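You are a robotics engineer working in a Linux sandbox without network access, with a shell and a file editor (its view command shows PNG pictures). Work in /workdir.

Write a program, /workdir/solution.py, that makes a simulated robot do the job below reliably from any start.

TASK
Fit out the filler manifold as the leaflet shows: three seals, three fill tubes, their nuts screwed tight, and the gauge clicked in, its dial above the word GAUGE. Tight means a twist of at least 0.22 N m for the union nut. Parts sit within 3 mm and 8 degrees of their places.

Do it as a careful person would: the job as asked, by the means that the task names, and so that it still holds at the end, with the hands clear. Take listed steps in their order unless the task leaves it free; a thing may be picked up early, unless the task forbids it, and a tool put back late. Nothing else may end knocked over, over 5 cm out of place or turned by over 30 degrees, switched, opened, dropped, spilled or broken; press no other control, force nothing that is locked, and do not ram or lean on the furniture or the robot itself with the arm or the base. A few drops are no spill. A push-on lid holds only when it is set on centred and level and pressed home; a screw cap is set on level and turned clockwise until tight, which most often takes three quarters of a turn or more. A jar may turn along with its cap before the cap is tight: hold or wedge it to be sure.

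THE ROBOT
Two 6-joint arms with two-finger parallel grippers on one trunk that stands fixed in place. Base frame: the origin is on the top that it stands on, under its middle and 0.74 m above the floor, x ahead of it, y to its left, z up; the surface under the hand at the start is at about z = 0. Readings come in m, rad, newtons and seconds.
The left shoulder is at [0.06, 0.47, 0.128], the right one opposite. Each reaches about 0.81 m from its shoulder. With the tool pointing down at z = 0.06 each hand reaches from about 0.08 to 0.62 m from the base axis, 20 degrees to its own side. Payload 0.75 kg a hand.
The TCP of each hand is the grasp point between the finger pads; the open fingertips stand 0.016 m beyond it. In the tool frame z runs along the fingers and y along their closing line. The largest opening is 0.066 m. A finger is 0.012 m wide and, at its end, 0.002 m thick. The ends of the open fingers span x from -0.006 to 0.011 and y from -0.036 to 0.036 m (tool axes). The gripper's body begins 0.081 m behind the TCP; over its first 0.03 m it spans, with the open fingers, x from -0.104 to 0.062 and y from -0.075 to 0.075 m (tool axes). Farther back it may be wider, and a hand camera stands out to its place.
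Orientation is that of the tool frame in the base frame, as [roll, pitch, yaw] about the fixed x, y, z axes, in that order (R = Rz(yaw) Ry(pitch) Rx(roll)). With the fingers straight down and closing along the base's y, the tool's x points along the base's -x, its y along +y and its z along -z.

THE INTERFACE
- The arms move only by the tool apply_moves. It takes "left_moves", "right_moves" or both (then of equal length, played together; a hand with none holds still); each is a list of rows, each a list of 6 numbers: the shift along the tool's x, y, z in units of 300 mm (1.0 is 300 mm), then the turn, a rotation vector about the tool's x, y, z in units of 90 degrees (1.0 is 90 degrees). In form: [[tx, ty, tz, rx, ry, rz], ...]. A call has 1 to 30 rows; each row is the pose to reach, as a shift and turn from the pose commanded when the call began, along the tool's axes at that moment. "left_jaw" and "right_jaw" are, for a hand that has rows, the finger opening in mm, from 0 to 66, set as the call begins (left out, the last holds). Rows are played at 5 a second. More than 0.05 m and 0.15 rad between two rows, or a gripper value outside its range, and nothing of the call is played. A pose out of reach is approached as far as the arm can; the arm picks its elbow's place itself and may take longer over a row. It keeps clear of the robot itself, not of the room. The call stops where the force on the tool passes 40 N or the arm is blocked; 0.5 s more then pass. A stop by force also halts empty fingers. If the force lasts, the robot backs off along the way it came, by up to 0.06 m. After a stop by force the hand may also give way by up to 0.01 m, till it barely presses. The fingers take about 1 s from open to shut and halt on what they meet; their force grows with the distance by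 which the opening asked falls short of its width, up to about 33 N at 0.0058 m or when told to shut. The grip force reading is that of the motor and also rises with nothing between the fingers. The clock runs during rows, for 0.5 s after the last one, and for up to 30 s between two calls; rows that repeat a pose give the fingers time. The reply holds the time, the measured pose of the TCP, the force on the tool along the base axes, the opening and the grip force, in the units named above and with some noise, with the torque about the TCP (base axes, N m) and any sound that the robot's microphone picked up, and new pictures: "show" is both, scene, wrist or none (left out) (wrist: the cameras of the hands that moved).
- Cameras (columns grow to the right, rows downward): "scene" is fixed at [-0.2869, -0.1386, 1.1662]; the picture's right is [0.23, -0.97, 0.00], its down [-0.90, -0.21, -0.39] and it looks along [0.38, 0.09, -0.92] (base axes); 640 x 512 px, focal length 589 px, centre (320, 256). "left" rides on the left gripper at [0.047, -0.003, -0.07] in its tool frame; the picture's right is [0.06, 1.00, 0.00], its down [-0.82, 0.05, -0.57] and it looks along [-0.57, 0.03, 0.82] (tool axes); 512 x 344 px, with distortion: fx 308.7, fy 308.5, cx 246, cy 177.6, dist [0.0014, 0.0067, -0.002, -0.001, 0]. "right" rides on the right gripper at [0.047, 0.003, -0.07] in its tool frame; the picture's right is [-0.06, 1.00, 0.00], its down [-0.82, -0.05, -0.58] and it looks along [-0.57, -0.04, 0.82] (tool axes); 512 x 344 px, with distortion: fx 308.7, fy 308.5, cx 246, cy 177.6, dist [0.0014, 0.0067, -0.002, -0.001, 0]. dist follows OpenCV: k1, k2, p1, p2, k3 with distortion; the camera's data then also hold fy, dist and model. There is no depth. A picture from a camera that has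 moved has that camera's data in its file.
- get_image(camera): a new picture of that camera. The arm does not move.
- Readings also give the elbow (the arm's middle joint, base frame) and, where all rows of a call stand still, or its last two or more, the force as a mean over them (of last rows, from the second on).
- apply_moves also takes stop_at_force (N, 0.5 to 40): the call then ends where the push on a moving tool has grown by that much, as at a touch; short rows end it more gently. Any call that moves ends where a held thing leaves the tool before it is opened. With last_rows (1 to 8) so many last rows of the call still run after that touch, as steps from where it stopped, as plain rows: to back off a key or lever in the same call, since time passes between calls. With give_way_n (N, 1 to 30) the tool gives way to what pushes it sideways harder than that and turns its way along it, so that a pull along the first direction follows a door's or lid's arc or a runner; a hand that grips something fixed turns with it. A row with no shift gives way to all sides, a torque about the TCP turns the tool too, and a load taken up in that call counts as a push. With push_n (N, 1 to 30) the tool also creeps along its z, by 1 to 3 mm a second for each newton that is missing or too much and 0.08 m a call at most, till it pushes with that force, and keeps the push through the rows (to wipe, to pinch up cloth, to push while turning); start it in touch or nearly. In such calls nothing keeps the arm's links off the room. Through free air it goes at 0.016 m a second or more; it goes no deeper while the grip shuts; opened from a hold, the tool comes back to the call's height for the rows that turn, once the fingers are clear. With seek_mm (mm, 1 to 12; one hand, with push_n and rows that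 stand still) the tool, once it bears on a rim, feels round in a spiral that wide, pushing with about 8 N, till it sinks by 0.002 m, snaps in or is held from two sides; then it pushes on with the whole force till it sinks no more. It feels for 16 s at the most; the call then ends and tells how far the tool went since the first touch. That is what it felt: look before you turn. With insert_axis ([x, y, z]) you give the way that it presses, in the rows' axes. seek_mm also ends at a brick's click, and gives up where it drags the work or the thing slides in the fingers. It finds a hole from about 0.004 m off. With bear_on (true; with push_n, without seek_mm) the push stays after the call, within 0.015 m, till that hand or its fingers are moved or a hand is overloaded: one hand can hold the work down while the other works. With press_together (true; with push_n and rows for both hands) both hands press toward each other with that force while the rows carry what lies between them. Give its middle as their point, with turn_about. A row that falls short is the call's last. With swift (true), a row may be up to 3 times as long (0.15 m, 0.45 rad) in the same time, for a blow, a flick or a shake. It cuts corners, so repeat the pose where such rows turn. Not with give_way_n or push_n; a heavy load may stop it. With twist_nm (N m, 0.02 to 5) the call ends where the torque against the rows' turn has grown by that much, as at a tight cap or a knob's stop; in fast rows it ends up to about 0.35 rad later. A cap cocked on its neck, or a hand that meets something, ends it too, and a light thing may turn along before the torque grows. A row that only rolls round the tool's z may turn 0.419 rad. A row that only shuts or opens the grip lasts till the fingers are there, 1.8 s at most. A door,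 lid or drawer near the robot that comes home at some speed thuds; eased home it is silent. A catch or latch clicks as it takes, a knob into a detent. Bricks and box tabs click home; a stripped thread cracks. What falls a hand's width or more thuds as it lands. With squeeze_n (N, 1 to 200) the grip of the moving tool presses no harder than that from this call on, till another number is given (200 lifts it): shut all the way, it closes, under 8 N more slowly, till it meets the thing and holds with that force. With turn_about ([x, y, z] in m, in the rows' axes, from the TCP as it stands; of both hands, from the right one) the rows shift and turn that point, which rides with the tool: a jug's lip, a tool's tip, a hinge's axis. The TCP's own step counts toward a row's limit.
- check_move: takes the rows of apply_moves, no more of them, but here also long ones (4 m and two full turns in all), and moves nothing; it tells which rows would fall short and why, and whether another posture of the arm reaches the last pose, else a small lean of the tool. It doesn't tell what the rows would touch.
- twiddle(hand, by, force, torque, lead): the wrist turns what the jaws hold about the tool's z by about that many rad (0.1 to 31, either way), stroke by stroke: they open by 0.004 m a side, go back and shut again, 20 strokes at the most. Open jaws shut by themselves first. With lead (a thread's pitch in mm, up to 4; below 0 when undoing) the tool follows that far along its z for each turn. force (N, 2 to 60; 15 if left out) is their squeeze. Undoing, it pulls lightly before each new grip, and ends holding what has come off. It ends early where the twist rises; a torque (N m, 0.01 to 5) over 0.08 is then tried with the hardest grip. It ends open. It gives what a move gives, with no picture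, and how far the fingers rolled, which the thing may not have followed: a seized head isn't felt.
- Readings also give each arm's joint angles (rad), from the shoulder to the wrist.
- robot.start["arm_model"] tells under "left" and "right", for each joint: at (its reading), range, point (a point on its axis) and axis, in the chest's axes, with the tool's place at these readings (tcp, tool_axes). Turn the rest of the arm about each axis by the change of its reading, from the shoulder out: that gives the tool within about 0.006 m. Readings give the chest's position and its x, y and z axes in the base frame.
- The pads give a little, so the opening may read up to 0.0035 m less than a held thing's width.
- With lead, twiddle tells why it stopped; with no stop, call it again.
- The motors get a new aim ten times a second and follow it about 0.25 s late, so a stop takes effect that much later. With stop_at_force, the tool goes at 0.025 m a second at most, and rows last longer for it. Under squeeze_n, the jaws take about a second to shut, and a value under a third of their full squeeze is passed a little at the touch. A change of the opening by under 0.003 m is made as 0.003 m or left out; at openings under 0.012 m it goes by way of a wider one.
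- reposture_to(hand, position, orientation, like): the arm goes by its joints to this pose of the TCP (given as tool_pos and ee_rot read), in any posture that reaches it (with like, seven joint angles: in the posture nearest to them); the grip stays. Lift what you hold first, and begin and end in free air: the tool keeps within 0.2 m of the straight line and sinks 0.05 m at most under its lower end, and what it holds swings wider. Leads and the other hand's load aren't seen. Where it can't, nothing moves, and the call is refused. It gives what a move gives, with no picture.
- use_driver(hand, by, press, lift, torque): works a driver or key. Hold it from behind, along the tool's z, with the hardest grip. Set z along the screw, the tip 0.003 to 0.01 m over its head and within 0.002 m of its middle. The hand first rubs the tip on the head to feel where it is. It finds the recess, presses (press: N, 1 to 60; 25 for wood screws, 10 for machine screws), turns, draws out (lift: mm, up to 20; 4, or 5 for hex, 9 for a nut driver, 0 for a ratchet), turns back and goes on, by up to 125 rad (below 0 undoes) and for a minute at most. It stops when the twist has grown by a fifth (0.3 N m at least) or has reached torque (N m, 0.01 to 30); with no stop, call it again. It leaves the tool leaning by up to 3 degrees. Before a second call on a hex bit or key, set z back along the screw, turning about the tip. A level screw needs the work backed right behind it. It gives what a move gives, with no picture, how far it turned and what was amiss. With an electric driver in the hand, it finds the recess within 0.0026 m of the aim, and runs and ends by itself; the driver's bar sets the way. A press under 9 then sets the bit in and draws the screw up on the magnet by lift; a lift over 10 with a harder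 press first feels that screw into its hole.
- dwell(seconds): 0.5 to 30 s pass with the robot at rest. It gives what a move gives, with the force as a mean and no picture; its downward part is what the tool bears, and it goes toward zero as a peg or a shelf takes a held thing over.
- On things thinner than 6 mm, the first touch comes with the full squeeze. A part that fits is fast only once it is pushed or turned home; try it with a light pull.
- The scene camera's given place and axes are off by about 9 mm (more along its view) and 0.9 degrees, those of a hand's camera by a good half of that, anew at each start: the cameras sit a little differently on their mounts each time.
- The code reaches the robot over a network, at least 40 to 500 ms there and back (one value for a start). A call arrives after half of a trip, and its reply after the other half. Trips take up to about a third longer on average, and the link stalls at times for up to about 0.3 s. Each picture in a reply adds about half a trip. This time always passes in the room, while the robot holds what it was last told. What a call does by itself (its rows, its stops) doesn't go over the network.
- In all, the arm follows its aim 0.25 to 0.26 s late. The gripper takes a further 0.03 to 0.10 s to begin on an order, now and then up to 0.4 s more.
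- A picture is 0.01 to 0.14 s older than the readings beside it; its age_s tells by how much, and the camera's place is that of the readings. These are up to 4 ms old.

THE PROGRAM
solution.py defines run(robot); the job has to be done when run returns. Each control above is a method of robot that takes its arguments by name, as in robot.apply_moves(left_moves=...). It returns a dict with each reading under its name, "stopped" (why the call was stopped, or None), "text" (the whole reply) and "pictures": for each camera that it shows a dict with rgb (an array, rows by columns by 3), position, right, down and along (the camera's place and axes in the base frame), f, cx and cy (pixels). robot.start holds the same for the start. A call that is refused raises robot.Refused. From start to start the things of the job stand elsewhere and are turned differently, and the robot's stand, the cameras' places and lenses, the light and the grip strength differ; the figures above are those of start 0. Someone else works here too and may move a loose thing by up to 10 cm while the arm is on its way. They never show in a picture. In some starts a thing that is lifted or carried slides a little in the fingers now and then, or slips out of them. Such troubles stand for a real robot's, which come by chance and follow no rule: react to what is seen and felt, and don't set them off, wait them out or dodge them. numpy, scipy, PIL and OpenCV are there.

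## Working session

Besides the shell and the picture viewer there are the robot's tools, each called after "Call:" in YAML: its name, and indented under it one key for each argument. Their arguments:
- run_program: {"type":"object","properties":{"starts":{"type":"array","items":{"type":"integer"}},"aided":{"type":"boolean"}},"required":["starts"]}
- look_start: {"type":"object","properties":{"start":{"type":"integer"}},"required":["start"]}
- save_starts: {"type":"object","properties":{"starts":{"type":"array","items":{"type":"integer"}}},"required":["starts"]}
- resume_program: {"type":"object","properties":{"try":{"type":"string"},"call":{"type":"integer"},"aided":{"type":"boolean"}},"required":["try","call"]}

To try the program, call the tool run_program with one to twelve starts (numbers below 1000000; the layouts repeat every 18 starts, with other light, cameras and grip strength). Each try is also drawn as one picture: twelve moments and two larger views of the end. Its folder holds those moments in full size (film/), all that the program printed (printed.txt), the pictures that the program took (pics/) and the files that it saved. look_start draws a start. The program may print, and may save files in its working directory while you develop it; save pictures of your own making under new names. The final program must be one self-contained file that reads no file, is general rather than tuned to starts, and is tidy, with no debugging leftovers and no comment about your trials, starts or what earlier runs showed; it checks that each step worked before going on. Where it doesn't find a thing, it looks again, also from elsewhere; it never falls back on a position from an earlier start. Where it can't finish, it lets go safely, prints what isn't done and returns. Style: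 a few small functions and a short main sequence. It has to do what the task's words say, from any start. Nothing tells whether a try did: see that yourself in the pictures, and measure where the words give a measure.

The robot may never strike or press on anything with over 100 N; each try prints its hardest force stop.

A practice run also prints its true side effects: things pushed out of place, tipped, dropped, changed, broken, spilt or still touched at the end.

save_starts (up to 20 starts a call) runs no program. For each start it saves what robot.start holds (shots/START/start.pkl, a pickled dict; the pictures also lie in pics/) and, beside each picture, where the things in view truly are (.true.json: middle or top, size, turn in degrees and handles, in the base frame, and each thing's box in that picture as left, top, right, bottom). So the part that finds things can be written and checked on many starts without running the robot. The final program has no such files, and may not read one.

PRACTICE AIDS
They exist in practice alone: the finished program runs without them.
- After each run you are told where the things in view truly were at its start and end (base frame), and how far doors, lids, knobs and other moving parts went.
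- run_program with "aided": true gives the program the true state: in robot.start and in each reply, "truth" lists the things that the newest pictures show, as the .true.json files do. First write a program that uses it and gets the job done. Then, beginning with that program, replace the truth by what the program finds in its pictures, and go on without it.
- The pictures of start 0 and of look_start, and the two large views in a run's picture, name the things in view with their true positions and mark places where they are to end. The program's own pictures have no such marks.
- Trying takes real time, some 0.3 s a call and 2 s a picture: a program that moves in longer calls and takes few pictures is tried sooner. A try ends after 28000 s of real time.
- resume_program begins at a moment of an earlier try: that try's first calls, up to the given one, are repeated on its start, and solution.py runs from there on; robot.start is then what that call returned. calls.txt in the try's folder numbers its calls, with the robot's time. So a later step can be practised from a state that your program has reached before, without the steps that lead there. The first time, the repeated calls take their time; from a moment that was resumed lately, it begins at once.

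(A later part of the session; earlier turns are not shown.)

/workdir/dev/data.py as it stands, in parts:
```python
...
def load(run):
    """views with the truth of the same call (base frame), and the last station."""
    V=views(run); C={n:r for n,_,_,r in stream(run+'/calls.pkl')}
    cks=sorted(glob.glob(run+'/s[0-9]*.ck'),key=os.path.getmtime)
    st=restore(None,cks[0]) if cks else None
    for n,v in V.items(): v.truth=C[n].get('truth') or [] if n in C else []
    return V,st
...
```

View /workdir/runs/054_start194/film.png

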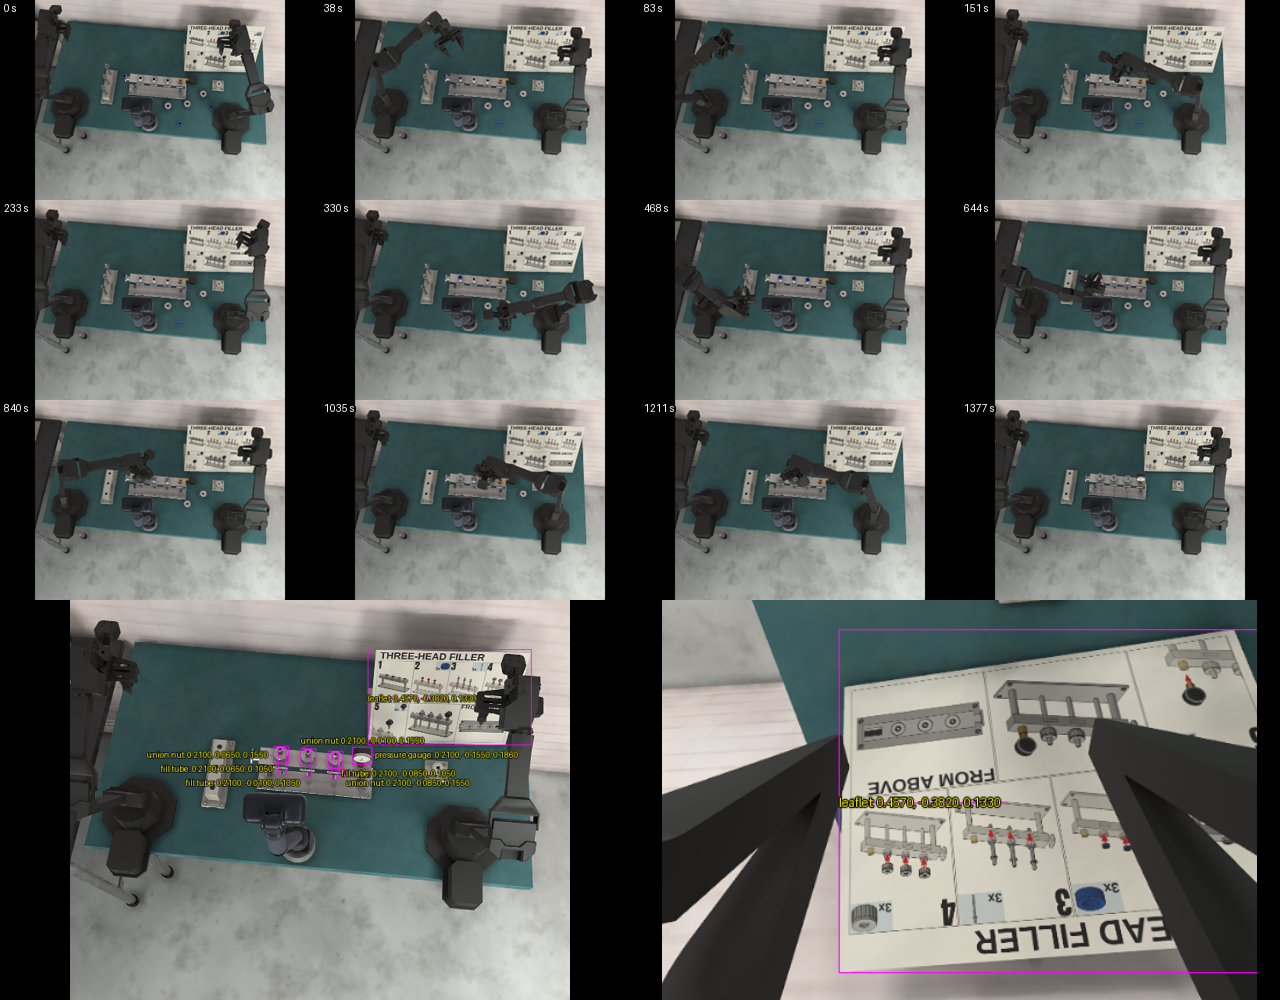

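```bash
cd /workdir; cat runs/05[34]_*/calls.txt | awk '{$1="";$2="";$3=""; print}' | sed 's/[0-9.-]\+/N/g' | sort | uniq -c | sort -rn | head; ls runs/054_start194/pics | head -4; python3 - <<'EOF'
import glob,json
f=sorted(glob.glob('runs/054_start194/pics/*.json'))
print(len(f)); print(list(json.load(open(f[5])).keys()) if f else None)
EOF
python3 - <<'EOF'
import glob,cv2,numpy as np,os
os.chdir('/workdir'); ims=[]
for d in sorted(glob.glob('runs/05[34]_start*')):
    p=sorted(glob.glob(d+'/pics/*.png'), key=lambda s:int(os.path.basename(s).split('_')[0]))
    p=[x for x in p if 'scene' not in x]
    im=cv2.resize(cv2.imread(p[-1])[::-1,::-1],None,fx=0.5,fy=0.5); cv2.putText(im,d[-3:],(4,14),0,0.5,(0,255,255),1); ims.append(im)
cv2.imwrite('v/m.png',np.vstack([np.hstack(ims[i:i+6]) for i in range(0,18,6)]))
EOF
```

```text
  11395    apply_moves
000_left.json
000_left.png
000_right.json
000_right.png
114
['position', 'right', 'down', 'along', 'f', 'cx', 'cy', 'fy', 'dist', 'model', 'age_s']
```

View /workdir/v/m.png

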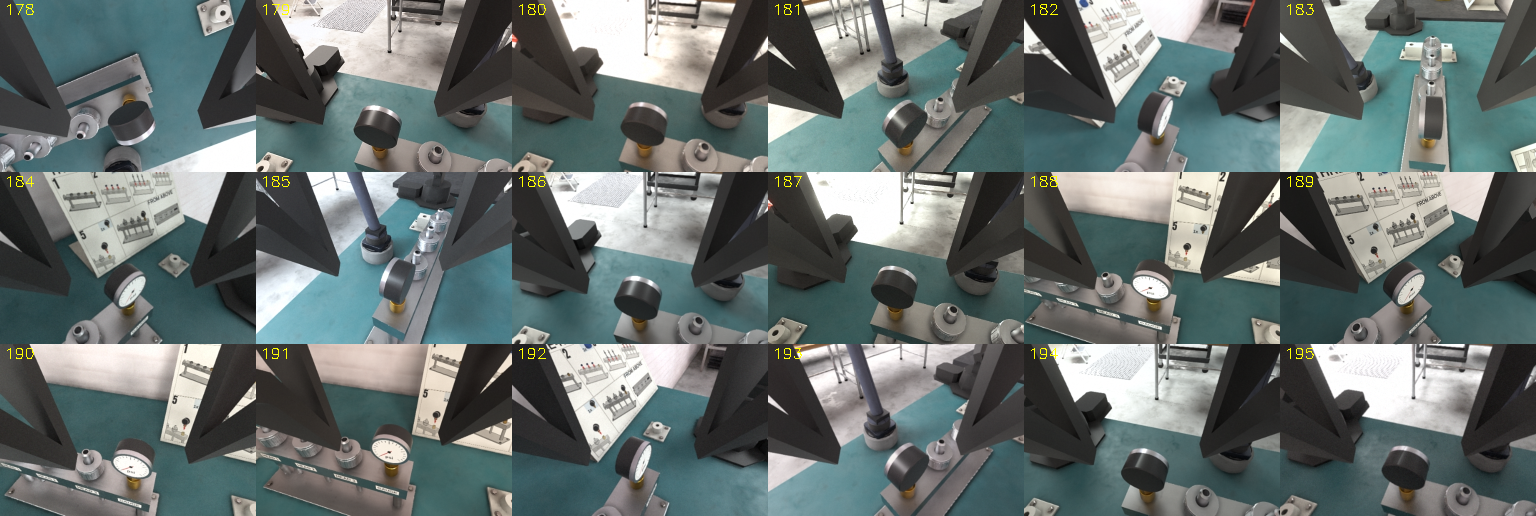

